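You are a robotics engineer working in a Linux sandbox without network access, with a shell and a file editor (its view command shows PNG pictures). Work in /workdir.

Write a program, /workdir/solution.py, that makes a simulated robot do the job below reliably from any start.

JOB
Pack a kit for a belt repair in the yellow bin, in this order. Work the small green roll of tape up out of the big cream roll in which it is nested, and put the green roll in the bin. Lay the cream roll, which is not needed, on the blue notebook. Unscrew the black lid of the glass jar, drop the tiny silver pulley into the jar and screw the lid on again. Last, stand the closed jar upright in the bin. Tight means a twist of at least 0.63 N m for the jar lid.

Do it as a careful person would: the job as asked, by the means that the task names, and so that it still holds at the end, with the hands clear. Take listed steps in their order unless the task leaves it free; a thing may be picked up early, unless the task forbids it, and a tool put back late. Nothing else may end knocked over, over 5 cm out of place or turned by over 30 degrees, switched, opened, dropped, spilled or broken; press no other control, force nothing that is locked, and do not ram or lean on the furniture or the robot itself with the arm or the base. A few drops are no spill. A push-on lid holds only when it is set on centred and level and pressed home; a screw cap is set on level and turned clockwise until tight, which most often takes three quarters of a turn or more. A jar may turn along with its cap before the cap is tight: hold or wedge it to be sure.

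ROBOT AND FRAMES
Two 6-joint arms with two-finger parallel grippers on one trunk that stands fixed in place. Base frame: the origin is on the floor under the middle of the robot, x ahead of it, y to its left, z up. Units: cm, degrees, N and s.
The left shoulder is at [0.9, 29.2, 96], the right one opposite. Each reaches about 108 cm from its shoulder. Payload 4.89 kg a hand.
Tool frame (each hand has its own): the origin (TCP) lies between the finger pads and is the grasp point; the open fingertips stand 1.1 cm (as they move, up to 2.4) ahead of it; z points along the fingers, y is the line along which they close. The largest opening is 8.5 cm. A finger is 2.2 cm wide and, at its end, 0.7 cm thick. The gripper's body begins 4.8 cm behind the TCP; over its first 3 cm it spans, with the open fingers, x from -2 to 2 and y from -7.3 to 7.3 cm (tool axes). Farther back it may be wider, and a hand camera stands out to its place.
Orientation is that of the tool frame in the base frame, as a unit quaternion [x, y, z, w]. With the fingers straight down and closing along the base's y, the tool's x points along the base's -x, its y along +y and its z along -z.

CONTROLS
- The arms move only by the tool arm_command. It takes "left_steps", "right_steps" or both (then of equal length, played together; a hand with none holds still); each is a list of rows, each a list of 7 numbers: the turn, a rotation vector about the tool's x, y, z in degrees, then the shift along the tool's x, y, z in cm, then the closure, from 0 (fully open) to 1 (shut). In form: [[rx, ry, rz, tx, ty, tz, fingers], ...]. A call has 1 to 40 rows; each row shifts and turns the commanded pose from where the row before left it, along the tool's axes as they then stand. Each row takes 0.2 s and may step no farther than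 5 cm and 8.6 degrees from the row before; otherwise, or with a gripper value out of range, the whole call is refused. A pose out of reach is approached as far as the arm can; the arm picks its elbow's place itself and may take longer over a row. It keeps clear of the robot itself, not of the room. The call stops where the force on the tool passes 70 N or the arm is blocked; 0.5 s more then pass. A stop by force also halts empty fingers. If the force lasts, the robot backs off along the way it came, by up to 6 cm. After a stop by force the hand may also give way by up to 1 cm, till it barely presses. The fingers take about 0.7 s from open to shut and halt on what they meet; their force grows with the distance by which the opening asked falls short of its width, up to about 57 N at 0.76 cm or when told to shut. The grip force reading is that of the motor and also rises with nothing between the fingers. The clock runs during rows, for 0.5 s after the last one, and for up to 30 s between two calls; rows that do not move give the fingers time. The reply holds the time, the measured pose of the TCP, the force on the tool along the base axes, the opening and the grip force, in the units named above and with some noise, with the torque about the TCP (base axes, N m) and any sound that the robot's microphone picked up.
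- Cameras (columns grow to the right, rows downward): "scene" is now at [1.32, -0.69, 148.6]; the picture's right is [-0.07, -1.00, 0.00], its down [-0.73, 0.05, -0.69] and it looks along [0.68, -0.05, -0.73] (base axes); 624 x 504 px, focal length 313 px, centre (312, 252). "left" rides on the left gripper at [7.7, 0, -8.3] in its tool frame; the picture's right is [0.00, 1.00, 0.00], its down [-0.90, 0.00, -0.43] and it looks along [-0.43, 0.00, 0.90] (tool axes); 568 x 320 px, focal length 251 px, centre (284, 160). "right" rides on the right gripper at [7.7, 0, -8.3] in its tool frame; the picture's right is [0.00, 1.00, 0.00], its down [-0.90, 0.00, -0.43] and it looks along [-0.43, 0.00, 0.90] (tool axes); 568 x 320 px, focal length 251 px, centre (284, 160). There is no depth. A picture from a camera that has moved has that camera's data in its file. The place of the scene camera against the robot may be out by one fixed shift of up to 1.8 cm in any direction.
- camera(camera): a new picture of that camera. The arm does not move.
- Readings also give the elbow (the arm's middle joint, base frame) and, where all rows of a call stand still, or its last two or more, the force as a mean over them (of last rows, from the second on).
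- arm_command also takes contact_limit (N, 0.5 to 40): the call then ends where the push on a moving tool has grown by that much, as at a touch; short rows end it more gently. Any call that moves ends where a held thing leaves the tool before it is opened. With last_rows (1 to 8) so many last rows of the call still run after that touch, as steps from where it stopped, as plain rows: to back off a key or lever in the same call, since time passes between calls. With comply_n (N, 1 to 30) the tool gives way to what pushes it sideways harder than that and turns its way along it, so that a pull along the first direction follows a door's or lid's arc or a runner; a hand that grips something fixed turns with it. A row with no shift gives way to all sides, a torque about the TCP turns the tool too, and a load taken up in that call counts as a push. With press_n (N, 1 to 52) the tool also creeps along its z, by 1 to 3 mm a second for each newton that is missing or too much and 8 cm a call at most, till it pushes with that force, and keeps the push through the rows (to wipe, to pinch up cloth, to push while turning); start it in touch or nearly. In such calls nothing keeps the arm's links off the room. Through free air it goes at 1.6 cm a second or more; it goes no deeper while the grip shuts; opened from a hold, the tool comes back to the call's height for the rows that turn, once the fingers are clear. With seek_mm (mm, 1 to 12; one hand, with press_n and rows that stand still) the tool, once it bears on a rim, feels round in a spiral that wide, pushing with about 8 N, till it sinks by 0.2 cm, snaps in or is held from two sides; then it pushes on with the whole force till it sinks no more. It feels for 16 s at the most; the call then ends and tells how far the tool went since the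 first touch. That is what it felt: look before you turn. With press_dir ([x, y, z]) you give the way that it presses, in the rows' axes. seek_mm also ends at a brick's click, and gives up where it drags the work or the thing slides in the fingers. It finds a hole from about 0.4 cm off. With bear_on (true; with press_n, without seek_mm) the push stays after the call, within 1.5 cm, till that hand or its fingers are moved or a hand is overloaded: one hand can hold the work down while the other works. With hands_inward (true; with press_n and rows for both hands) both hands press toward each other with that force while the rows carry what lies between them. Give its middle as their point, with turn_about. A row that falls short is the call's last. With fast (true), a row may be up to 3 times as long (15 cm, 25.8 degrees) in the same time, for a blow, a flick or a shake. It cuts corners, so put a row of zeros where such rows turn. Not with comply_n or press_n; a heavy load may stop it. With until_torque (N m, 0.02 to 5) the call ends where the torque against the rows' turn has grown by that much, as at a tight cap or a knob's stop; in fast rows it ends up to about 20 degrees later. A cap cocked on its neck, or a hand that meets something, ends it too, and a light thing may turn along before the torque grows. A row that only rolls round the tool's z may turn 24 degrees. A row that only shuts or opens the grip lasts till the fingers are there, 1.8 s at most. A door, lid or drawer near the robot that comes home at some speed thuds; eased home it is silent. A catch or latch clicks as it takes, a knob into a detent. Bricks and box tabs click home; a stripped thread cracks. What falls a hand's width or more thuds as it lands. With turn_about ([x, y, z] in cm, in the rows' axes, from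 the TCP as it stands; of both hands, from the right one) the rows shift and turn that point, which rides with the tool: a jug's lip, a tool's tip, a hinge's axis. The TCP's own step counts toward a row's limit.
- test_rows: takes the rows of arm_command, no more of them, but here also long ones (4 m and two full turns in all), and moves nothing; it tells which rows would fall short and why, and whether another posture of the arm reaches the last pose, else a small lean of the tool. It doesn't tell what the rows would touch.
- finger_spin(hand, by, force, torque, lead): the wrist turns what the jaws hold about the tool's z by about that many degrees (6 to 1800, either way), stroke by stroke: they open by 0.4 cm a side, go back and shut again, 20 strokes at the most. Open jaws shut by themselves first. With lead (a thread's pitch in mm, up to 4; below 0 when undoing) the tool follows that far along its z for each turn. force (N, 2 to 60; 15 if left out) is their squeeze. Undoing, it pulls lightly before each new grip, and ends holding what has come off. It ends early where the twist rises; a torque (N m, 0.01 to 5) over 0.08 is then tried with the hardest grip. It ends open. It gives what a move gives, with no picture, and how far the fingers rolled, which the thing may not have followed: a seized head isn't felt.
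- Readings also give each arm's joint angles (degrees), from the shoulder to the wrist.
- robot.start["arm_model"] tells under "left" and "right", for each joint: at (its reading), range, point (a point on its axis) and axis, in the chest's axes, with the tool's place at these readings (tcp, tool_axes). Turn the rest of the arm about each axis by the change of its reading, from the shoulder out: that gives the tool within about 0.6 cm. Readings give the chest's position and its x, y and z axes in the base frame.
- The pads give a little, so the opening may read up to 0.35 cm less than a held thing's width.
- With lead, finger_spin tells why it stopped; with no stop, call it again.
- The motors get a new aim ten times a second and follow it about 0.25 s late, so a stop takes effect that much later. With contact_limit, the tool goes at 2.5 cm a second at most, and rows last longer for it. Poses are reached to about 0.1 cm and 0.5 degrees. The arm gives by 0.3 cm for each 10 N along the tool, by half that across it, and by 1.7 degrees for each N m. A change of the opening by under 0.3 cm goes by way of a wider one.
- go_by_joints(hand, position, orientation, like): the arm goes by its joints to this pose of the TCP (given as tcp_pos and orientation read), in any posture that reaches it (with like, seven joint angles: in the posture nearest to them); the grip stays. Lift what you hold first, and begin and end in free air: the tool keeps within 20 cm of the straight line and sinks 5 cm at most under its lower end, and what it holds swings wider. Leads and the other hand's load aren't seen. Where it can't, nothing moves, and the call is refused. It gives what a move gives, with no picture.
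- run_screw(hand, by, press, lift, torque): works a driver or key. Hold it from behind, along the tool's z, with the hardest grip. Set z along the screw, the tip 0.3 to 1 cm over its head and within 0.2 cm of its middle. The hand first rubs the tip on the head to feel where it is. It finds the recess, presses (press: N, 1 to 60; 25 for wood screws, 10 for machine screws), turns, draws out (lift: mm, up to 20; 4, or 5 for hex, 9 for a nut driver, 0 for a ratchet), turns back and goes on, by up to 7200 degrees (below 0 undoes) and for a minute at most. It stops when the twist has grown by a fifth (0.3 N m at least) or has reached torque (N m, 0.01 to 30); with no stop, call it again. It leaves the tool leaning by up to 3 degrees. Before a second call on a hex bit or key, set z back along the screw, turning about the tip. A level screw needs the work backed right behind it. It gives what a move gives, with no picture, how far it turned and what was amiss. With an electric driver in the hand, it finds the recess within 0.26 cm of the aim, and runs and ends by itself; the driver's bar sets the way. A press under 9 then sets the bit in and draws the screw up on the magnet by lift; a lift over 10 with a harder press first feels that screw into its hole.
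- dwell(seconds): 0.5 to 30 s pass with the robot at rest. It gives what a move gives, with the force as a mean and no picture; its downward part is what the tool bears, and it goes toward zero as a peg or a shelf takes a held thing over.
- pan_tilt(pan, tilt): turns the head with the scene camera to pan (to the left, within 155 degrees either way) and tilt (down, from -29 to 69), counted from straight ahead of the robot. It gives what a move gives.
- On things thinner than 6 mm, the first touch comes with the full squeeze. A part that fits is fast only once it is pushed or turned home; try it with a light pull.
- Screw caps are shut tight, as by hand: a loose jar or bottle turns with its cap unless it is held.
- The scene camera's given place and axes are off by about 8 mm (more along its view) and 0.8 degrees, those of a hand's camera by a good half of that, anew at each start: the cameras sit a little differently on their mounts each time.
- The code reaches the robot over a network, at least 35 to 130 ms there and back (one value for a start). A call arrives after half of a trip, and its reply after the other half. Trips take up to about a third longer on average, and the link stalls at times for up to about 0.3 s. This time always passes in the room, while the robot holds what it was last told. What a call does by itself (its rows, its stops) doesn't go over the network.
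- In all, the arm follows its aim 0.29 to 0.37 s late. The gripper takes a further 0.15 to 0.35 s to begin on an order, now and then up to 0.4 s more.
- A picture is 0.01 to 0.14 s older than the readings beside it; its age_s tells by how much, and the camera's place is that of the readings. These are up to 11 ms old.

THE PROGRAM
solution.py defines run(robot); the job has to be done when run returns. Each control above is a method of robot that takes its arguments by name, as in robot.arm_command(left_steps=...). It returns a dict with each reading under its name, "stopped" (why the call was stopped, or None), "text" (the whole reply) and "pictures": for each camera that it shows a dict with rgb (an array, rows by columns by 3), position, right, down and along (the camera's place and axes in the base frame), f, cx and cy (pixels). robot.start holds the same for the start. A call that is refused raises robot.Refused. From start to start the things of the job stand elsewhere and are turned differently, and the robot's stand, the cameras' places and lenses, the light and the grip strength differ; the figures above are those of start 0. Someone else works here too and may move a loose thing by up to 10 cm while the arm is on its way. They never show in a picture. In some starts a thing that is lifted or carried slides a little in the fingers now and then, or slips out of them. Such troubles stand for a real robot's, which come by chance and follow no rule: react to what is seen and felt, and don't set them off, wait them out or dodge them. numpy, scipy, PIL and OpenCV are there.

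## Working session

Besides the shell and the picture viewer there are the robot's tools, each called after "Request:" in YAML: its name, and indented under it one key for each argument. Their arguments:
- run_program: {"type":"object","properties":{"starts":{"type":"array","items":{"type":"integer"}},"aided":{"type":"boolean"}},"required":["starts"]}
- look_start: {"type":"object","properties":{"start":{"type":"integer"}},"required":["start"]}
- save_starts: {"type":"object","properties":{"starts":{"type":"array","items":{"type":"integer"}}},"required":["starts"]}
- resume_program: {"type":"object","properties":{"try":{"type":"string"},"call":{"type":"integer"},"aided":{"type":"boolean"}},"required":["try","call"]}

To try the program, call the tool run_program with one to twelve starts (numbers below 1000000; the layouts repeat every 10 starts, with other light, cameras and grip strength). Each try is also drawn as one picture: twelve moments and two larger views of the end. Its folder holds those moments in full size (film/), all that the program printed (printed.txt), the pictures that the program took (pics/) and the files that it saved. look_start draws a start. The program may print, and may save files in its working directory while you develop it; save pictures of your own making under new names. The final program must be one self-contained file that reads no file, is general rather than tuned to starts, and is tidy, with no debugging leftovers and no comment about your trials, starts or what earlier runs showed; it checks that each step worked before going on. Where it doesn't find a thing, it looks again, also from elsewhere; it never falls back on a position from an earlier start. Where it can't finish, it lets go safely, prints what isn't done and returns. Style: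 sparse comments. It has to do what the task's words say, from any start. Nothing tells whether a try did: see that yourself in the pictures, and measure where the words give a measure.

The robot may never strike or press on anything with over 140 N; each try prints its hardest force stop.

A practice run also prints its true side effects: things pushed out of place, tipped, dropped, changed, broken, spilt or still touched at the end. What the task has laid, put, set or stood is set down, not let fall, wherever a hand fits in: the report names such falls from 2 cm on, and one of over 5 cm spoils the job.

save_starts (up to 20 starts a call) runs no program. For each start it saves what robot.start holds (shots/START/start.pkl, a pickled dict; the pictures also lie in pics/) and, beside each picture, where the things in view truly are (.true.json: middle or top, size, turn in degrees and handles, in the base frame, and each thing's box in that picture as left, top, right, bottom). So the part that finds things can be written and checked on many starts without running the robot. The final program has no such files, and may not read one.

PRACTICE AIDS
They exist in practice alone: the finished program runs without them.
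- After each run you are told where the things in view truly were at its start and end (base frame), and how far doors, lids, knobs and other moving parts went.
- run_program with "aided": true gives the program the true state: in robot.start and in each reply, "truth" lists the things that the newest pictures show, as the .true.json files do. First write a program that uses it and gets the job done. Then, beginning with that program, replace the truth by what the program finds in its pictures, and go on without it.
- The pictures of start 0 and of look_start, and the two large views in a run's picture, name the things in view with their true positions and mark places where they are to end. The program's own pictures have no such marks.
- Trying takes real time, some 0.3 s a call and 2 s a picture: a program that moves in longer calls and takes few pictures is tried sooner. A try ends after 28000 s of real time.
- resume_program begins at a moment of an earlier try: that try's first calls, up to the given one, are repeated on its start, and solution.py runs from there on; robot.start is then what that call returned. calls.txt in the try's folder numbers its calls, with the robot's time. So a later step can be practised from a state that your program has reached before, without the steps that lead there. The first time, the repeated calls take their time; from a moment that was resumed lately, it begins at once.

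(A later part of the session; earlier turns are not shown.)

```bash
cd /workdir/dev; cat p1.py p2.py
```

```text
"""Packs a belt repair kit: green roll into the bin, cream roll onto the notebook,
pulley into the jar, closed jar into the bin. Units: cm, degrees, N, N m."""
import copy
import itertools
from collections import namedtuple

import cv2
import numpy as np
from scipy.ndimage import binary_fill_holes, gaussian_filter, maximum_filter
from scipy.optimize import least_squares
from scipy.spatial.transform import Rotation

MAT = 96.0
TOP_SIZE = np.array([46.0, 68.0])
RADIUS = {"green": 3.1, "cream": 5.6, "jar": 4.0, "fallen jar": 6.3, "lid": 3.4, "pulley": 0.8}
HEIGHT = {"green": 1.9, "cream": 2.5, "jar": 10.1, "fallen jar": 8.0, "lid": 1.5, "pulley": 1.6,
          "bin": 12.5, "notebook": 1.2}
GREEN_CORE, CREAM_CORE, MOUTH_H = 1.93, 4.1, 9.8
RINGS = {"lid": [(3.4, 1.5)], "shut jar": [(3.4, 10.1)], "open jar": [(4.0, 6.8), (3.35, 8.2)]}
BIN_HALF, BIN_LIP, BIN_FLOOR = np.array([11.75, 7.5]), 6.5, 0.4
BOOK_HALF = np.array([7.25, 5.0])

OPEN, WRIST = 8.53, 24.2
CAMERA_AT = np.array([7.71, 0.0, -8.27])
CAMERA_AXES = np.array([[0, 1, 0], [-0.9026, 0, -0.4306], [-0.4306, 0, 0.9026]]).T
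UP = np.array([0.0, 0.0, 1.0])
CLEAR = 113.0
HOLD_Z, HOLD_LEAN, SIDEWAYS_JOINTS = 102.0, 86.0, (45, 10, 0, 110, 35, -105, 0)
LID_SEAT, TIGHT = MAT + 8.9, 0.9

Pose = namedtuple("Pose", "place yaw lean")
Grip = namedtuple("Grip", "thing opening squeeze widths aside height leans turns ahead",
                  defaults=[range(0, 360, 10), 0.0])
GRIPS = {
    "core": Grip("green", 0.0, 1.8, (0.3, 2.0), 0.0, 2.9, (0, -8, 8)),
    "green": Grip("green", 3.3, 0.0, (1.1, 2.3), 2.0, 2.55, (12,)),
    "cream": Grip("cream", 4.0, 0.0, (1.4, 2.6), 4.65, 2.65, (0, -10, 10)),
    "pulley": Grip("pulley", 3.5, 0.0, (0.7, 2.2), 0.0, 2.6, (0, -8, 8, -16, 16)),
    "lid": Grip("lid", OPEN, 0.0, (6.3, 7.1), 0.0, 1.9, (0,)),
    "cap": Grip("jar", OPEN, 0.0, (5.5, 7.5), 0.0, 10.4, (0,)),
    "jar": Grip("jar", OPEN, 0.0, (7.5, 8.3), 0.0, 6.2, (0,)),
    "flank": Grip("fallen jar", OPEN, 0.0, (7.5, 8.3), 0.0, 4.1, (0,), (0, 180)),
    "slant": Grip("fallen jar", OPEN, 0.0, (6.3, 7.5), 0.0, 3.9, (45,), (0,), 3.8),
}


class Trouble(Exception):
    pass


def point(xy, z):
    return np.array([xy[0], xy[1], z], float)


def heading(angle):
    a = np.radians(angle)
    return np.stack([np.cos(a), np.sin(a), 0 * a], -1)


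def bearing(v):
    return np.degrees(np.arctan2(v[..., 1], v[..., 0]))


def wrap(angle):
    return (angle + 180) % 360 - 180


def distance(a, b):
    return np.hypot(a[..., 0] - b[..., 0], a[..., 1] - b[..., 1])


def turn(vector):
    return Rotation.from_rotvec(vector, degrees=True).as_matrix()


def rotation_vector(matrix):
    return Rotation.from_matrix(matrix).as_rotvec(degrees=True)


def attitude(yaw, lean=0.0):
    """Fingers down, the camera looking toward yaw; lean swings the fingers to the camera's side."""
    return turn([0, 0, yaw]) @ np.diag([-1.0, 1.0, -1.0]) @ turn([0, lean, 0])


def lifted(pose, height):
    return pose._replace(place=pose.place + UP * height)


def tip_ahead(opening):
    return 2.4 - 1.3 * (opening / OPEN) ** 3


def circle(centre, radius, angles=np.arange(0.0, 360, 15)):
    return centre + np.asarray(radius)[..., None] * heading(angles)


def cylinder(foot, radius, height):
    return np.vstack([circle(foot, radius), circle(foot + UP * height, radius)])


def lattice(xs, ys, zs):
    return np.array(list(itertools.product(xs, ys, zs)), float)


def around(place, reach):
    return np.array([place[:2] - reach, place[:2] + reach])


def grid(area, step, z):
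    xs, ys = (np.arange(area[0][i], area[1][i], step) for i in (0, 1))
    return np.stack(np.meshgrid(xs, ys, [z], indexing="ij"), -1)[:, :, 0]


def inside(points, area):
    return ((points[..., :2] >= area[0]) & (points[..., :2] <= area[1])).all(-1)


def ramp(values, low, high):
    return np.clip((values - low) / (high - low), 0, 1).astype(np.float32)


def balanced(rgb):
    """Takes out the colour cast that the dull pixels show."""
    pixels = rgb[::4, ::4].reshape(-1, 3)
    dull = pixels[(np.ptp(pixels, axis=1) < 0.3 * pixels.max(1)) & (pixels.max(1) < 250)]
    return rgb / np.median(dull / dull.mean(1, keepdims=True), 0) if len(dull) > 200 else rgb


class View:
    """One picture with its camera, its colour features and the pixels that nothing known hides."""

    def __init__(self, picture, mount=np.zeros(6), opening=None):
        self.given = (np.array(picture["position"], float),
                      np.array([picture[k] for k in ("right", "down", "along")], float).T)
        self.f, self.middle = picture["f"], np.array([picture["cx"], picture["cy"]]) - 0.5
        self.remount(mount)
        r, g, b = cv2.split(balanced(cv2.GaussianBlur(picture["rgb"].astype(np.float32), (0, 0), 0.6)))
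        self.grey = (r + g + b) / 3
        self.red = ramp((r - np.maximum(g, b)) / (r + 25), 0.3, 0.45) * ramp((r - g) / (g - b + 25).clip(1), 1, 1.5)
        self.yellow = ramp((np.minimum(g, 1.1 * r) - b) / (g + 25), 0.3, 0.5) * ramp(r / (g + 1), 0.75, 0.9)
        self.green = ramp((g - np.maximum(r, b)) / (g + 25), 0.08, 0.22)
        self.blue = ramp((b - np.maximum(r, g)) / (b + 25), 0.15, 0.27)
        self.plain = 1 - np.maximum.reduce([self.red, self.yellow, self.green, self.blue])
        self.pale = self.plain * ramp(self.grey, 85, 135)
        self.shiny = self.plain * ramp(self.grey / (np.percentile(self.grey, 25) + 10), 1.3, 2.4)
        self.seen = np.ones(self.grey.shape, np.float32)
        if opening is not None:
            self.hide_fingers(opening)

    def remount(self, mount):
        origin, axes = self.given
        self.origin, self.axes = origin + axes @ mount[:3], axes @ turn(mount[3:])

    def paint(self, image, corners, value):
        """Fills the outline of a convex body."""
        ahead = corners[(corners - self.origin) @ self.axes[:, 2] > 0.5]
        if len(ahead) > 2:
            pixels = (self.project(ahead).clip(-4000, 4000) * 8).round().astype(np.int32)
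            cv2.fillConvexPoly(image, cv2.convexHull(pixels), value, shift=3)

    def hide_fingers(self, opening):
        tool = self.given[1] @ CAMERA_AXES.T
        tcp = self.given[0] - tool @ CAMERA_AT
        half, tip = opening / 2, tip_ahead(opening) + 0.2
        pad = lattice((-1.3, 1.3), (half - 0.25, half + 1.3), (tip, tip - 4))
        links = np.array([(x, y, z) for x in (-1.5, 1.5) for y, z in
                          ((half - 0.3, tip - 4), (half + 2.8, tip - 4.5), (7.4, -6.5), (min(half, 2.5), -6.5))])
        for side, part in itertools.product((-1, 1), (pad, links)):
            self.paint(self.seen, tcp + (part * [1, side, 1]) @ tool.T, 0)

    def without(self, bodies):
        view = copy.copy(self)
        hidden = np.zeros_like(self.seen)
        for corners in bodies:
            view.paint(hidden, corners, 1)
        view.seen = self.seen * (1 - cv2.dilate(hidden, np.ones((3, 3))))
        return view

    def through(self, corners):
        view, window = copy.copy(self), np.zeros_like(self.seen)
        self.paint(window, corners, 1)
        view.seen = self.seen * window
        return view

    def project(self, points):
        local = (points - self.origin) @ self.axes
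        return self.middle + self.f * local[..., :2] / np.maximum(local[..., 2:], 0.1)

    def on_plane(self, pixels, z):
        rays = (pixels - self.middle) / self.f @ self.axes[:, :2].T + self.axes[:, 2]
        return self.origin + rays * (z - self.origin[2]) / np.minimum(rays[..., 2:], -1e-3)

    def sample(self, points, *images):
        uv = self.project(points).clip(-99, 9999).astype(np.float32)
        return [cv2.remap(image, uv[..., 0], uv[..., 1], cv2.INTER_LINEAR) for image in images]

    def scale(self, place):
        return self.f / np.linalg.norm(place - self.origin)


def correlate(image, kernel):
    return cv2.filter2D(image.astype(np.float32), -1, kernel.astype(np.float32), borderType=cv2.BORDER_CONSTANT)


def offsets(reach, step):
    n = int(reach / step) + 1
    x, y = np.mgrid[-n:n + 1, -n:n + 1] * step
    return x + 1j * y


def plan_view(views, feature, points):
    """A feature on a level grid, averaged over the views, and where it is seen."""
    total = weight = 0
    for view in views:
        seen, values = view.sample(points, view.seen, getattr(view, feature))
        total, weight = total + seen * values, weight + seen
    return total / np.maximum(weight, 1), weight.clip(0, 1)


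def template_mean(plan, template, coverage):
    share = correlate(plan[1], template / template.sum())
    mean = correlate(plan[0], template / template.sum()) / np.maximum(share, 1e-3)
    return np.where(share > coverage, mean, np.nan)


def peak(score, points, area, least):
    score = np.where(inside(points, area), np.nan_to_num(score, nan=-1.0), -1)
    index = np.unravel_index(score.argmax(), score.shape)
    return points[index].copy() if score[index] > least else None


def find_worktop(views):
    """Opposite corners of the red rim round the mat."""
    step, room = 0.3, np.array([[10, -90], [120, 90]])
    points = grid(room, step, MAT + 1.2)
    (red, seen), spot = plan_view(views, "red", points), offsets(TOP_SIZE[1] / 2 + 2, step)
    spread = np.minimum(cv2.dilate(2 * red, np.ones((9, 9))), seen), seen
    sides = [half + sign * v for half, v in zip(TOP_SIZE / 2, (spot.real, spot.imag)) for sign in (-1, 1)]
    depth = np.minimum.reduce(sides)
    score = -6 * template_mean((red, seen), depth > 3.5, 0.5)
    for side, (plan, share) in itertools.product(sides, ((spread, 0.2), ((red, seen), 0.1))):
        score += share * np.nan_to_num(template_mean(plan, (side == depth) & (np.abs(depth - 0.4) < 1), 0.15))
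    middle = peak(score, points, room, 0.5)
    return None if middle is None else around(middle, TOP_SIZE / 2)


def find_ring(views, area, feature, z, inner, outer, least=0.4, step=0.15):
    """Centre of a level ring or disc that stands out in this feature."""
    points = grid(area + [[-outer - 2], [outer + 2]], step, z)
    plan, radius = plan_view(views, feature, points), np.abs(offsets(outer + 2, step))
    beside = (radius < inner - 0.2) | ((radius > outer + 0.7) & (radius < outer + 1.8))
    score = template_mean(plan, (radius >= inner) & (radius < outer), 0.6) - template_mean(plan, beside, 0.3)
    return peak(score, points, area, least)


def find_pulley(views, area, ground, least=0.6):
    return find_ring(views, area, "shiny", ground + 0.9, 0, RADIUS["pulley"], least, step=0.1)


def outline_peaks(views, area, z, radius, smooth, step=0.12):
    """Scores and centres of the level circles that best follow the pictures' edges, however faint."""
    points = grid(area + [[-radius - 1], [radius + 1]], step, z)
    spot = offsets(radius + 0.5, step)
    band = np.exp(-0.5 * ((np.abs(spot) - radius) / step) ** 2)
    band /= band.sum()
    kernel = band * np.exp(-2j * np.angle(spot))
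    edges = rough = weight = 0
    for view in views:
        clear = cv2.erode(view.seen, np.ones((5, 5)), borderValue=0)
        level = cv2.GaussianBlur(np.log(view.grey + 20), (0, 0), 0.7)
        seen, level, plain = view.sample(points, clear, level, view.plain)
        along_x, along_y = np.gradient(level, step)
        slope, seen = along_x + 1j * along_y, seen > 0.99
        power = np.abs(slope) ** 2
        edges += seen * slope ** 2 / (power + 0.15 ** 2)
        rough += seen * (3 * power / (power + 0.6 ** 2) + 2 * (1 - plain))
        weight += seen
    score = correlate(edges.real, kernel.real) - correlate(edges.imag, kernel.imag)
    if smooth:
        face = np.abs(spot) < radius - 0.4
        score -= correlate(rough, face / face.sum())
    score = inside(points, area) * score / np.maximum(correlate(weight, band), 0.7)
    tops = (score == maximum_filter(score, 15)) & (score > 0.2)
    return sorted(zip(score[tops], points[tops]), key=lambda top: -top[0])[:4]


def rim_edges(view, centre, radius, reach, share, angles=np.arange(0.0, 360, 3)):
    """Pixels and strengths of the edges met on spokes across a level circle, and the spokes in view."""
    pitch = 0.25 / view.scale(centre)
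    radii = radius + np.arange(-reach - 4 * pitch, reach + 4 * pitch, pitch)
    seen, grey = view.sample(circle(centre, radii[None, :], angles[:, None]), view.seen, view.grey)
    slope = np.abs(gaussian_filter(np.sqrt(grey), (1.5, 2.5), order=(0, 1), mode=("wrap", "nearest")))
    before, here, after = slope[:, :-2], slope[:, 1:-1], slope[:, 2:]
    clear = gaussian_filter(seen.min(1, keepdims=True), 1.5, mode="wrap") > 0.99
    tops = clear & (here > before) & (here >= after) & (here > share * slope.max(1, keepdims=True))
    spoke, index = np.nonzero(tops)
    shift = (before - after)[tops] / (2 * (before - 2 * here + after)[tops])
    return view.project(circle(centre, radii[index + 1] + shift * pitch, angles[spoke])), here[tops], clear.sum()


def fit_rings(views, foot, rings, reach=0.55):
    """Score and exact foot of a round thing near the guess; rings are its edges' radii and heights."""
    points, score = grid(around(foot, reach), 0.025, foot[2]), 0
    for radius, height in rings:
        centre = foot + UP * height
        edges = [rim_edges(view, centre, radius, reach + 0.15, 0.1) for view in views]
        rim = np.vstack([view.on_plane(pixels, centre[2]) for view, (pixels, _, _) in zip(views, edges)])
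        weights = ramp(np.concatenate([edge[1] for edge in edges]), 0.012, 0.035)
        off = distance(points[:, :, None], rim) - radius
        votes = np.max([np.exp(-0.5 * ((off - bias) / 0.05) ** 2) @ weights for bias in (-0.08, -0.04, 0, 0.04)], 0)
        score += votes / max(sum(edge[2] for edge in edges), 70) / len(rings)
    return score.max(), points.reshape(-1, 3)[score.argmax()]


def find_rings(views, area, ground, rings, smooth):
    (radius, height), best = rings[0], (0.9, None)
    for rough, centre in outline_peaks(views, area, ground + height, radius, smooth):
        score, foot = fit_rings(views, point(centre, ground), rings)
        if rough + score > best[0]:
            best = rough + score, foot
    return best[1]


def fallen_strokes():
    """Ends of the edges that a lying jar shows from above, as height, radius and angle round its axis."""
    flank = np.array([(h, np.interp(h, (6.4, 8.1), (4.0, 3.15)), 81) for h in np.linspace(0.7, 8.1, 10)])
    arc = np.linspace(60, -60, 7)
    lines = [flank, flank * [1, 1, -1], lattice([0.05], [3.7], arc), lattice([8.5], [3.3], arc[1:-1])]
    lines += [lattice((9.0, 9.7), [3.4], [angle]) for angle in arc]
    return np.array([np.vstack([line[part] for line in lines]) for part in (slice(-1), slice(1, None))])


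def fallen_scores(view, edges, places, angle):
    """How well the picture's edges follow a lying jar, lid toward the angle, with its middle at each place."""
    axis, strokes = heading(angle), fallen_strokes()
    side = np.cross(axis, view.origin - places)
    side /= np.linalg.norm(side, axis=-1, keepdims=True)
    frames = np.stack([np.cross(side, axis), side, np.broadcast_to(axis, side.shape)], 1)
    shape = strokes[..., 1:2] * heading(strokes[..., 2]) + UP * (strokes[..., :1] - HEIGHT["jar"] / 2)
    first, last = (places[:, None] + ends @ frames for ends in shape)
    tangent = (view.project(last) - view.project(first)) @ [1, 1j]
    real, imag = view.sample((first + last) / 2, *edges)
    return -((real + 1j * imag) * tangent.conj() / tangent).real.mean(1)


def find_fallen(view, area, z):
    """Score, middle and direction of a jar that lies on its side."""
    along_y, along_x = np.gradient(cv2.GaussianBlur(np.log(view.grey + 20), (0, 0), 0.7))
    slope = along_x + 1j * along_y
    sharp = view.seen * slope ** 2 / (np.abs(slope) ** 2 + 0.02 ** 2)
    sharp = [part.astype(np.float32) for part in (sharp.real, sharp.imag)]
    soft = [cv2.GaussianBlur(part, (0, 0), 1.5) for part in sharp]

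    def fits(edges, area, step, angles):
        places = grid(area, step, z).reshape(-1, 3)
        scores = [fallen_scores(view, edges, places, angle) for angle in angles]
        return sorted(((s.max(), places[s.argmax()], a) for s, a in zip(scores, angles)), key=lambda fit: -fit[0])

    rough = fits(soft, area, 0.4, np.arange(0, 360, 10))[:8]
    fine = [fits(sharp, around(place, 0.5), 0.05, angle + np.arange(-6, 7, 2))[0] for _, place, angle in rough]
    return max(fine, key=lambda fit: fit[0])


def fit_mount(views, centres):
    """The camera's true seat on the hand: the one for which all views agree on the cream roll's edge."""
    rims = [rim_edges(view, centre, RADIUS["cream"], 0.6, 0.9)[0] for view, centre in zip(views, centres)]
    if min(map(len, rims)) < 40:
        return None

    def misfit(p):
        parts = [p[:6], [3 * (p[8] - RADIUS["cream"]), 0.3 * p[9]]]
        for view, pixels in zip(views, rims):
            view.remount(p[:6])
            off = distance(view.on_plane(pixels, centres[0][2]), p[6:8]) - p[8]
            parts.append(off * view.scale(centres[0]) - p[9])
        return np.concatenate(parts)

    guess = least_squares(misfit, np.r_[np.zeros(6), centres[0][:2], RADIUS["cream"], 0]).x
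    fit = least_squares(misfit, guess, loss="soft_l1", f_scale=0.3)
    return fit.x[:6] if np.abs(fit.fun[8:]).mean() < 0.3 else None


def bin_faces():
    (a, b), top = BIN_HALF, HEIGHT["bin"]
    feet = lattice((0.3 - a, a - 0.3), (0.3 - b, b - 0.3), (0,))
    tops = lattice((-a, a), (-b, b), (top,))
    lip = lattice((-a,), (-b, b), (BIN_LIP,))
    return [np.vstack([feet, lip])] + [np.vstack([feet[k], tops[k]]) for k in ([0, 2], [1, 3], [2, 3])]


def notebook_faces():
    (a, b) = BOOK_HALF
    return [lattice((-a, a), (-b, b), (0.9, HEIGHT["notebook"]))]


def find_solid(views, area, feature, faces, guess=None):
    """Place and direction on the mat at which a model's outline covers the pixels of its colour."""
    points = grid(area, 0.5, MAT + 1)
    density = correlate(plan_view(views, feature, points)[0], np.abs(offsets(5, 0.5)) < 5)
    if density.max() < 10:
        return None
    middle = points[density > 0.7 * density.max()].mean(0)
    areas = [view.seen / view.scale(middle) ** 2 for view in views]
    gains = [(2 * binary_fill_holes(getattr(view, feature) > 0.5) - 1) * a for view, a in zip(views, areas)]

    def overlap(p, weights=gains):
        total = 0
        for view, weight in zip(views, weights):
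            mask = np.zeros(weight.shape, np.uint8)
            for face in faces:
                view.paint(mask, point(p, MAT) + face @ turn([0, 0, p[2]]).T, 1)
            total += weight[mask > 0].sum()
        return total

    def climb(p, sizes):
        score = overlap(p)
        for size in sizes:
            before = None
            while score != before:
                before = score
                for move in np.vstack([np.eye(3), -np.eye(3)]) @ turn([0, 0, -p[2]]) * size * [1, 1, 5]:
                    if (tried := overlap(p + move)) > score + 0.2 * size:
                        p, score = p + move, tried
        return score, p

    def best(starts, sizes):
        return max((climb(p, sizes) for p in starts), key=lambda fit: fit[0])

    fine = (0.7, 0.25, 0.1)
    rough = best(sorted((point(middle, angle) for angle in range(0, 360, 30)), key=overlap)[-4:], (2, 0.7))[1]
    score, fit = best([rough, rough + [0, 0, 180]], fine)
    if guess is not None and (kept := climb(guess, fine))[0] > 0.97 * score:
        score, fit = kept
    return (point(fit, MAT), wrap(fit[2])) if score > max(0.5 * overlap(fit, areas), 8) else None
```

```bash
cd /workdir/dev; cat p3.py
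```

```text
class Block:
    """An upright box with rounded corners that stands on the mat."""

    def __init__(self, centre, top, half=(0, 0), angle=0.0, radius=0.0):
        self.centre, self.top, self.half, self.radius = point(centre, MAT), top, np.array(half), radius
        self.axes = turn([0, 0, angle])

    def gap(self, points):
        beyond = np.abs((points - self.centre) @ self.axes[:, :2]) - self.half
        return np.linalg.norm(beyond.clip(0), axis=-1) + beyond.max(-1).clip(max=0) - self.radius

    def corners(self, margin):
        feet = self.centre + lattice(*np.outer(self.half, (-1, 1)), (0,)) @ self.axes.T
        return np.vstack([cylinder(foot, self.radius + margin, self.top - MAT + margin) for foot in feet])


def boxes(centre, angle, rows):
    """Blocks from rows of (along, across, half length, half width, top) in a turned frame."""
    return [Block(centre + turn([0, 0, angle]) @ [u, v, 0], top, (a, b), angle) for u, v, a, b, top in rows]


def clearance(points, blocks):
    return np.min([np.maximum(block.gap(points), points[..., 2] - block.top).min(-1) for block in blocks], 0)


def hand_points(opening):
    """Points on the outside of fingers, links, body and camera, in the tool frame."""
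    half, tip, span = opening / 2, tip_ahead(opening), 6.4 + 0.9 * opening / OPEN
    profile = np.array([(1.1, half, tip), (1.1, half + 0.7, tip), (1.1, half + 1.15, tip - 0.6),
                        (1.1, half + 1.15, tip - 3), (1.5, half + 2.8, tip - 4.5), (2, span, -5.5), (2, span, -7.8)])
    profile = np.vstack([profile, (profile[3:-1] + profile[4:]) / 2])
    parts = [profile * [x, y, 1] for x in (-1, 0, 1) for y in (-1, 1)]
    parts += [circle(UP * z, radius, np.arange(0.0, 360, 30)) for z, radius in ((-7.8, 3.8), (-10, 5.2), (-19, 5.2))]
    return np.vstack(parts + [lattice((6.8, 7.9, 9, 10), (-1.4, 0, 1.4), (-8.55,))])


class Link:
    def __init__(self, robot):
        self.robot, self.readings = robot, robot.start

    def call(self, name, **arguments):
        """Runs a control and tells why it was stopped, if it was."""
        try:
            self.readings = getattr(self.robot, name)(**arguments)
        except self.robot.Refused as refusal:
            raise Trouble(f"{name} was refused: {refusal}") from refusal
        return self.readings["stopped"]

    def picture(self, camera):
        return self.robot.camera(camera=camera)["pictures"][camera]


class Arm:
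    def __init__(self, link, side):
        self.link, self.side, self.sign = link, side, 1 if side == "left" else -1
        self.base = np.add(link.readings["arm_model"][side]["point"][0], link.readings["chest position"])
        self.upright_joints = self.read("joint angles")
        self.mount, self.closure, self.loose = np.zeros(6), 0.0, OPEN
        self.load, self.foot_at, self.held_lean, self.parked = None, None, 0.0, False

    def read(self, name):
        return np.array(self.link.readings[f"{self.side}_{name}"], float)

    @property
    def place(self):
        return self.read("tcp_pos")

    @property
    def axes(self):
        return Rotation.from_quat(self.read("orientation")).as_matrix()

    @property
    def opening(self):
        return float(self.read("opening"))

    @property
    def foot(self):
        """The middle of the held thing's underside."""
        return self.place + self.axes @ self.foot_at

    @property
    def pose(self):
        """The yaw is counted on through half turns, as the last joint has it."""
        axes, joints = self.axes, self.read("joint angles")
        wound = self.sign * (joints[6] - joints[0])
        lean = np.degrees(np.arctan2(axes[2, 0], -axes[2, 2]))
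        return Pose(self.place, wound + wrap(bearing(axes[:, 1]) - 90 - wound), lean)

    def posture(self, places, axes):
        """Wrist point, direction of the arm's plane and distance from shoulder to forearm's end."""
        wrist = places - WRIST * axes[:, 2]
        azimuth = bearing(wrist - self.base) + self.sign * np.degrees(
            np.arcsin(13.3 / np.maximum(distance(wrist, self.base), 14)))
        outward = np.cross(axes[:, 2], heading(azimuth + 90))
        end = wrist - 10 * outward / np.linalg.norm(outward, axis=-1, keepdims=True) - self.base
        return wrist, azimuth, np.hypot((end * heading(azimuth)).sum(-1), end[..., 2])

    def route(self, goal, step):
        """Poses from here to the goal, with gentle ends; the wrist keeps to a straight line."""
        start = self.pose
        swing = wrap(goal.yaw - start.yaw) if start.lean > 70 else goal.yaw - start.yaw
        first, last = attitude(start.yaw, start.lean), attitude(goal.yaw, goal.lean)
        rest = rotation_vector(first.T @ self.axes)
        angle = np.hypot(swing, goal.lean - start.lean) + np.linalg.norm(rest)
        sweep = WRIST * np.radians(abs(swing)) * np.sin(np.radians(max(abs(start.lean), abs(goal.lean))))
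        count = max((np.linalg.norm(goal.place - start.place) + 2 * sweep) / step, angle / 8)
        weights = np.array([0.4] + [1] * int(count) + [0.6, 0.3, 0.12, 0.05])
        poses = []
        for u in weights.cumsum() / weights.sum():
            yaw, lean = start.yaw + swing * u, start.lean + (goal.lean - start.lean) * u
            bow = attitude(yaw, lean)[:, 2] - (1 - u) * first[:, 2] - u * last[:, 2]
            place = start.place + (goal.place - start.place) * u + WRIST * bow * [1, 1, 0]
            poses.append((Pose(place, yaw, lean), attitude(yaw, lean) @ turn(rest * (1 - u))))
        return poses

    def play(self, rows, **options):
        for k in range(0, len(rows), 40):
            steps = [[*map(float, row), self.closure] for row in rows[k:k + 40]]
            stopped = self.link.call("arm_command", **{f"{self.side}_steps": steps}, **options)
            if stopped:
                return stopped
        return None

    def try_move(self, goal, step=4.0, **options):
        rows, place, axes = [], self.place, self.axes
        for pose, turned in self.route(goal, step):
            rows.append([*rotation_vector(axes.T @ turned), *(axes.T @ (pose.place - place))])
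            place, axes = pose.place, turned
        return self.play(rows, **options)

    def move(self, goal, step=4.0, **options):
        stopped = self.try_move(goal, step, **options)
        self.check_load()
        if stopped or np.linalg.norm(self.place - goal.place) > 1.5:
            raise Trouble(f"the {self.side} hand was stopped: {stopped}")

    def rise(self, z, step=4.0):
        if z > self.place[2] + 0.3:
            self.move(self.pose._replace(place=point(self.place, z)), 1.5 if self.load else step)

    def settle(self, goal):
        for _ in range(3):
            if distance(self.place, goal.place) > 0.08:
                self.move(goal._replace(place=goal.place + 0.3 * (self.place - goal.place)), 1.0)

    def feel_to(self, goal, limit=6):
        self.move(goal, 1.0, contact_limit=limit)

    def touch_down(self, goal):
        """Lowers what is held till it bears; tells how far above the goal that was."""
        if self.place[2] > goal.place[2] + 1.3:
            stopped = self.try_move(lifted(goal, 1.0), 1.0, contact_limit=5)
        else:
            stopped = None
        for depth in (0.9, 4.5):
            stopped = stopped or self.try_move(lifted(goal, -depth), 0.12, contact_limit=4)
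        self.check_load()
        if not stopped:
            raise Trouble(f"nothing bears the {GRIPS[self.load].thing}")
        return self.place[2] - goal.place[2]

    def fingers(self, opening):
        self.closure = float(np.clip(1 - opening / OPEN, 0, 1))
        self.play([[0] * 6])

    def holds(self, kind):
        least, most = GRIPS[kind].widths
        return least < self.opening < most

    def check_load(self):
        if self.load == "jar" and self.holds("cap"):
            self.load, self.foot_at = "cap", UP * GRIPS["cap"].height
            raise Trouble("the jar has slid down in the fingers")
        if self.load and not self.holds(self.load):
            raise Trouble(f"the {GRIPS[self.load].thing} left the fingers")

    def let_go(self):
        self.load = None
        self.fingers(self.loose)

    def load_points(self):
        """The held thing's outside in the tool frame."""
        if not self.load:
            return np.zeros((0, 3))
        name = GRIPS[self.load].thing
        return self.foot_at + cylinder(np.zeros(3), RADIUS[name], HEIGHT[name]) @ attitude(0, self.held_lean)

    def swing(self, goal, like):
        """Changes the arm's posture on the way to the goal."""
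        orientation = Rotation.from_matrix(attitude(goal.yaw, goal.lean)).as_quat()
        for shift in ([0, 0, 0], [0, 0, 2], [0, -2, 1], [1, -4, 3]):
            try:
                stopped = self.link.call("go_by_joints", hand=self.side, position=(goal.place + shift).tolist(),
                                         orientation=orientation.tolist(), like=list(map(float, like)))
                break
            except Trouble as refusal:
                stopped = refusal
        if stopped:
            raise Trouble(f"the {self.side} arm did not swing round: {stopped}")
```

```bash
cd /workdir/dev; wc p4.py; sed -n 1,330p p4.py
```

```text
  698  3760 34860 p4.py
def ways_to_grip(arms, kind):
    """Arm, place of the thing's foot in the tool frame, and lean, for each form of a grip."""
    grip, ways = GRIPS[kind], []
    for arm, lean, aside in itertools.product(arms, grip.leans, {-grip.aside, grip.aside}):
        slant = np.sin(np.radians(lean))
        foot = [-grip.ahead - 1.7 * slant, aside, -grip.height - 1.1 * abs(slant)]
        ways.append((arm, attitude(0, lean).T @ foot, lean))
    return ways


class Workplace:
    """What is known of the worktop and the things on it, and plans that keep clear of them."""

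    def __init__(self, top):
        self.top = top
        self.at, self.angle = {}, {}
        self.lid_on, self.holder = True, None

    def outline(self, name, margin=0.0):
        foot, half = self.at[name], {"bin": BIN_HALF, "notebook": BOOK_HALF}.get(name, (0, 0))
        return Block(foot, foot[2] + HEIGHT[name], half, self.angle.get(name, 0), RADIUS.get(name, 0) + margin)

    def lies_on(self, name, place):
        return name in self.at and self.outline(name).gap(place) < 0

    def ground(self, place):
        if self.lies_on("bin", place):
            return MAT + BIN_FLOOR
        return MAT + HEIGHT["notebook"] * self.lies_on("notebook", place)

    def holder_blocks(self):
        if self.holder is None:
            return []
        return boxes(self.holder.place, self.holder.yaw + 180, [
            (-3.3, 5.8, 4.6, 1.5, 104.3), (-3.3, -5.8, 4.6, 1.5, 104.3), (-19, 0, 11.2, 4.6, 113), (-32, -11, 15, 18, 135)])

    def blocks(self, *skip):
        (a, b), rim, (deep, wide) = BIN_HALF, MAT + HEIGHT["bin"], TOP_SIZE / 2
        blocks = [self.outline(name) for name in self.at if name not in ("bin", *skip)] + self.holder_blocks()
        wall = [(deep + 12, 0, 9.5, 99, 300)]
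        edges = [row for s in (-1, 1) for row in ((s * deep, 0, 1, wide, MAT + 1.5), (0, s * wide, deep, 1, MAT + 1.5))]
        blocks += boxes(point(self.top.mean(0), MAT), 0, wall if "rim" in skip else wall + edges)
        if "bin" in self.at:
            blocks += boxes(self.at["bin"], self.angle["bin"], [
                (a - 0.65, 0, 0.65, b, rim), (0.35 - a, 0, 0.35, b, MAT + BIN_LIP)] + [
                row for s in (-1, 1) for row in ((0, s * (b - 0.3), a, 0.3, rim), (0.35 - a, s * (b - 0.7), 0.35, 0.7, rim))])
        return blocks

    def find(self, name, views, near=None):
        """The middle of a thing's underside, searched all over the mat or close to a place; else None."""
        if name in ("bin", "notebook"):
            covers = [other for other in ("cream", "jar", "bin") if other in self.at and name == "notebook"]
            hidden = [self.outline(other).corners(0.3) for other in covers]
            model = ("yellow", bin_faces()) if name == "bin" else ("blue", notebook_faces())
            guess = point(self.at[name], self.angle[name]) if name in self.at else None
            fit = find_solid([view.without(hidden) for view in views], self.top, *model, guess)
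            if fit:
                self.angle[name] = fit[1]
            return fit and fit[0]
        if name == "fallen jar":
            area = around(views[0].origin, 13) if near is None else around(near, 1.5)
            score, place, self.angle[name] = find_fallen(views[0], area, MAT + 4.2)
            return point(place, self.ground(place)) if score > (0.65 if near is None else 0.6) else None
        if near is not None:
            return self.find_round(name, views, around(near, 1.5), near[2], True)
        area = self.top + [[RADIUS[name]], [-RADIUS[name]]]
        foot = self.find_round(name, views, area, MAT, False)
        if foot is None and name == "jar" and "bin" in self.at:
            foot = self.find_round(name, views, around(self.at["bin"], 9), MAT + BIN_FLOOR, False)
        if foot is not None and self.ground(foot) != foot[2]:
            foot = self.find_round(name, views, around(foot, 2), self.ground(foot), False)
        return foot

    def find_round(self, name, views, area, ground, close):
        z = ground + HEIGHT[name]
        if name == "green":
            centre = find_ring(views, area, "green", z, GREEN_CORE, RADIUS[name], step=0.05 if close else 0.15)
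        elif name == "cream":
            centre = find_ring(views, area, "pale", z, CREAM_CORE, RADIUS[name])
        elif name == "pulley":
            centre = find_pulley(self.apart(name, views), area, ground)
        else:
            kind = "lid" if name == "lid" else "shut jar" if self.lid_on else "open jar"
            if close:
                score, foot = fit_rings(views, point(area.mean(0), ground), RINGS[kind])
                return foot if score > 0.54 else None
            views = views if kind == "shut jar" else self.apart(name, views)
            centre = find_rings(views, area, ground, RINGS[kind], smooth=kind != "open jar")
        return None if centre is None else point(centre, ground)

    def apart(self, name, views):
        """The views with all other things blanked out."""
        others = [self.outline(other) for other in self.at if other not in (name, "pulley")] + self.holder_blocks()[:3]
        return [view.without(block.corners(0.5) for block in others) for view in views]

    def note(self, name, views, near=None):
        foot = self.find(name, views, near)
        if foot is not None:
            self.at[name] = foot
        return foot is not None

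    def plan(self, ways, spots, body, blocks, merit=0.0, yaws=range(0, 360, 10)):
        """The best arm, pose and offset that bring a point of the tool onto one of the spots.
        Each way is an arm, that point's offset and a lean."""
        best, spots = (-np.inf, None), np.atleast_2d(spots)
        for yaw, (arm, offset, lean) in itertools.product(yaws, ways):
            axes = attitude(yaw, lean)
            places = spots - axes @ offset
            room = clearance(places[:, None] + body @ axes.T, blocks)
            wrist, azimuth, _ = arm.posture(places, axes)
            stretch = arm.posture(np.maximum(places, [-999, -999, CLEAR]), axes)[2]
            twist = wrap(yaw - azimuth)
            score = (room.clip(max=2) + merit - 0.15 * (stretch - 74).clip(0) - 0.002 * np.abs(twist)
                     - 0.04 * abs(lean) - 0.04 * (-arm.sign * wrist[:, 1]).clip(0) - 0.6 * arm.parked)
            allowed = (room > 0.35) & (stretch < 80.5) & (np.abs(twist) < 160)
            allowed &= inside(wrist, self.top + [[-12, 2.5], [-4, -2.5]])
            k = np.where(allowed, score, -np.inf).argmax()
            if allowed[k] and score[k] > best[0]:
                best = score[k], (arm, Pose(places[k], azimuth[k] + twist[k], lean), offset)
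        return best[1]

    def plan_grip(self, arms, kind, goal=None):
        """With a goal, only such grips count as can also put the thing down there."""
        grip = GRIPS[kind]
        body, blocks = hand_points(grip.opening), self.blocks(grip.thing, *["cream"] * (kind == "core"))
        ways = [way for way in ways_to_grip(arms, kind) if goal is None or self.plan([way], goal, body, blocks)]
        yaws = np.add(grip.turns, self.angle.get(grip.thing, 0))
        return self.plan(ways, self.at[grip.thing], body, blocks, yaws=yaws)

    def plan_load(self, arm, spots, merit=0.0, skip=(), yaws=range(0, 360, 10)):
        grip = GRIPS[arm.load]
        body = np.vstack([hand_points(max(grip.opening, arm.opening)), arm.load_points()])
        plan = self.plan([(arm, arm.foot_at, arm.held_lean)], spots, body, self.blocks(grip.thing, *skip), merit, yaws)
        if plan is None:
            raise Trouble(f"no way to put down the {grip.thing}")
        return plan[1]

    def free_spots(self, name, near):
        spots = grid(self.top + [[RADIUS[name] + 2.5], [-RADIUS[name] - 2.5]], 1.5, MAT).reshape(-1, 3)
        blocks = [self.outline(other) for other in self.at if other != name] + self.holder_blocks()
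        room = np.min([block.gap(spots) for block in blocks], 0) - RADIUS[name]
        open_air = np.min([block.gap(spots) for block in blocks if block.top > MAT + 5], 0, initial=11)
        merit = np.where(room > 0.8, room.clip(max=3) + 0.3 * open_air - 0.12 * distance(spots, near), -99)
        best = np.argsort(-merit)[:40]
        return spots[best], merit[best]

    def plan_hold(self, right):
        """Where the jar should stand, and from which direction the right hand should take hold of it."""
        jar, (front, side) = self.at["jar"], self.top[0]
        spots = grid(np.array([[front + 6.5, side + 20], [front + 16, self.top[1][1] - 6]]), 1.5, MAT).reshape(-1, 3)
        spots = np.vstack([jar, spots])
        shift, blocks = distance(spots, jar), self.blocks("jar", "rim")
        merit = -0.03 * shift - (shift > 0) * (1 if self.lid_on else 9) - 0.3 * (right.posture(spots + UP * 18, attitude(0))[2] - 76).clip(0)
        standing = np.min([self.outline(name).gap(spots) for name in self.at if name != "jar"], 0) - RADIUS["jar"]
        merit += np.where(shift > 0, np.where(standing > 1.5, standing.clip(max=5), -99), standing.clip(max=5)) / 2
        best = -50, None
        for direction in (20, 30, 40, 50, 60):
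            axes, places = attitude(direction - 180, HOLD_LEAN), spots + UP * (HOLD_Z - MAT)
            wrist, azimuth, _ = right.posture(places, axes)
            body = np.vstack([hand_points(OPEN) - UP * back for back in (0, 3.5, 7)])
            room = clearance(places[:, None] + body @ axes.T, blocks)
            forearm = (wrist + UP * 10)[:, None] + heading(azimuth - 90)[:, None] * np.arange(0, 21, 4)[:, None]
            room = np.minimum(room, clearance(forearm, blocks) - 6)
            score = merit + room.clip(max=2.5) - 0.02 * abs(direction - 35) - 0.15 * (24 - wrist[:, 0]).clip(0)
            if "pulley" in self.at:
                u, v, _ = ((self.at["pulley"] - spots) @ turn([0, 0, direction])).T
                score -= 1.5 * (((u < 7) & (np.abs(v) < 10.5)) | ((u < -8) & (v < 12)))
            score = np.where((room > 0.6) & (wrist[:, 0] < front - 4), score, -99)
            if score.max() > best[0]:
                best = score.max(), Pose(places[score.argmax()], direction - 180, HOLD_LEAN)
        if best[1] is None:
            raise Trouble("no way to hold the jar")
        return best[1]


class Job:
    def __init__(self, robot):
        self.link = Link(robot)
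        self.arms = self.left, self.right = Arm(self.link, "left"), Arm(self.link, "right")
        self.work, self.views, self.failures, self.slipped = None, [], 0, set()
        self.sideways = self.holding = False

    # Looking

    def look(self, arm, past_load=True):
        view = View(self.link.picture(arm.side), arm.mount, arm.opening)
        loaded = [other for other in self.arms if other.load and past_load]
        bodies = [other.place + other.load_points() @ other.axes.T for other in loaded]
        bodies += [other.place + hand_points(other.opening) @ other.axes.T for other in loaded if other is not arm]
        self.views = [view.without(bodies)]
        return self.views

    def viewpoint(self, arms, target, height=36, leans=(12, 22), yaws=range(0, 360, 30)):
        spots = grid(around(target, 18), 3, MAT + height).reshape(-1, 3)
        ways = [(arm, CAMERA_AT, lean) for arm in arms for lean in leans]
        plan = self.work.plan(ways, spots, hand_points(OPEN)[::4], self.work.blocks(), -0.25 * distance(spots, target), yaws)
        if plan is None:
            raise Trouble("no place to look from")
        return plan[:2]

    def look_down(self, arms, target, *how, **options):
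        arm, pose = self.viewpoint(arms, target, *how, **options)
        self.travel(arm, pose)
        return self.look(arm)

    def free_arms(self):
        return [self.left] if self.sideways else list(self.arms)

    def middle(self):
        """A place that both hands reach."""
        return point(self.work.top.mean(0) - [10, 0], MAT)

    def nearest_arm(self, name):
        return min(self.arms, key=lambda arm: distance(arm.base, self.work.at[name]))

    def locate(self, name, arms=None):
        """Finds a thing from above, where it was last seen or else anywhere, and notes what lies round it."""
        work, middle = self.work, self.work.top.mean(0)
        targets = [work.at[name]] * 2 if name in work.at else []
        targets += [point(middle + [x, y], MAT) for x, y in ((-8, 18), (10, 18), (10, 0), (-8, 0), (-8, -18), (10, -18))]
        for k, target in enumerate(targets):
            yaws = range(0, 360, 30) if k != 1 else (90, 120, 240, 270)
            views = self.look_down(arms if arms and k < 2 else self.free_arms(), target, yaws=yaws)
            self.glance(views, name)
            if work.note(name, views):
                if distance(target, work.at[name]) < 6 or work.note(name, self.look_down(self.free_arms(), work.at[name])):
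                    return work.at[name]
        raise Trouble(f"the {name} is not in sight")

    def glance(self, views, *skip):
        """Renews the places of large things that have clearly moved and that these views show whole."""
        work = self.work
        for name in ("bin", "notebook", "cream", "jar"):
            if name in work.at and name not in skip and not (name == "jar" and self.holding):
                place, angles = work.at[name], dict(work.angle)
                if work.note(name, views):
                    corners = work.outline(name).corners(0)[None]
                    shown = max(view.sample(corners, view.seen)[0].mean() for view in views)
                    if shown < 0.75 or not 1.5 < distance(place, work.at[name]) < 13:
                        work.at[name], work.angle = place, angles

    def watch(self, name, arm):
        """Looks at a target past what the arm carries, with both cameras; tells how far it has moved."""
        other = self.left if arm is self.right else self.right
        self.park(other, self.work.at[name])
        before, own = self.work.at[name], self.look(arm)
        if not (self.work.note(name, own + self.look(other)) or self.work.note(name, own)):
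            raise Trouble(f"the {name} is not in sight")
        return distance(before, self.work.at[name])

    def survey(self):
        pictures = self.link.readings["pictures"]
        views = [View(pictures["scene"])] + [View(pictures[arm.side], opening=arm.opening) for arm in self.arms]
        for pan, tilt in ((0, 40), (20, 45), (-20, 45), (0, 55), (None, None)):
            top = find_worktop(views)
            if top is not None:
                break
            if pan is None:
                raise Trouble("the worktop is not in sight")
            self.link.call("pan_tilt", pan=pan, tilt=tilt)
            views = [View(self.link.picture("scene"))] + self.look(self.left) + self.look(self.right)
        self.work = Workplace(top)
        self.work.note("cream", views)

    def calibrate(self, arm):
        """Sees the cream roll from five sides to learn how the hand's camera really sits."""
        work = self.work
        cream = work.at["cream"] if "cream" in work.at else self.locate("cream")
        azimuth = bearing(cream - arm.base)
        views, centres = [], []
        for twist, lean, height in ((-70, 12, 28), (-135, 25, 38), (-135, 8, 28), (70, 25, 29), (135, 12, 38)):
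            views += self.look_down([arm], cream, height, [lean], [azimuth + twist])
            if not work.note("cream", views[-1:]):
                del work.at["cream"]
                raise Trouble("the cream roll is not where it was")
            centres.append(work.at["cream"] + UP * HEIGHT["cream"])
        mount = fit_mount(views, centres)
        if mount is None:
            raise Trouble(f"the {arm.side} camera's views disagree")
        arm.mount = mount

    def take_stock(self):
        work, middle, views = self.work, self.work.top.mean(0), []
        for arm, x in ((self.left, -12), (self.left, 6), (self.right, -10), (self.right, 6)):
            views += self.look_down([arm], point(middle + [x, 14 * arm.sign], MAT), 40, yaws=(-20, 0, 20))
        top = find_worktop(views)
        work.top = work.top if top is None else top
        for name in ("bin", "notebook", "cream", "green", "jar", "pulley"):
            if not work.note(name, views):
                self.locate(name)

    # Moving

    def gate(self, pose):
        """The same pose, moved in front of the worktop, clear of what stands beside it."""
        wrist = pose.place - WRIST * attitude(pose.yaw, pose.lean)[:, 2]
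        lane = np.clip(wrist[1], self.work.top[0][1] + 3, self.work.top[1][1] - 3)
        return pose._replace(place=pose.place + [0, lane - wrist[1], 0])

    def parking(self, arm, target=None):
        wrist = arm.base + [22, -5 * arm.sign, 64]
        yaw = bearing((point(self.work.top.mean(0), MAT) if target is None else target) - wrist)
        return Pose(wrist + WRIST * attitude(yaw, -10)[:, 2], yaw, -10)

    def park(self, arm, target=None):
        if arm.parked and target is None:
            return
        goal = self.parking(arm, target)
        if not arm.parked:
            arm.rise(self.headroom())
            arm.move(self.gate(goal))
        arm.move(goal)
        arm.parked = True

    def headroom(self):
        return CLEAR + 4 * self.sideways

    def travel(self, arm, goal):
        """Moves an empty hand over everything to a pose at least as high."""
        for other in self.free_arms():
            if other is not arm:
                self.park(other)
        if arm.parked:
            arm.parked = False
            arm.move(self.gate(arm.pose))
        arm.rise(self.headroom())
        arm.move(goal._replace(place=point(goal.place, max(goal.place[2], self.headroom()))))

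    def carry(self, arm, goal, target=None, least=2.5):
        """Brings the load over the goal, no higher than it has to be; a target gets a wide berth."""
```

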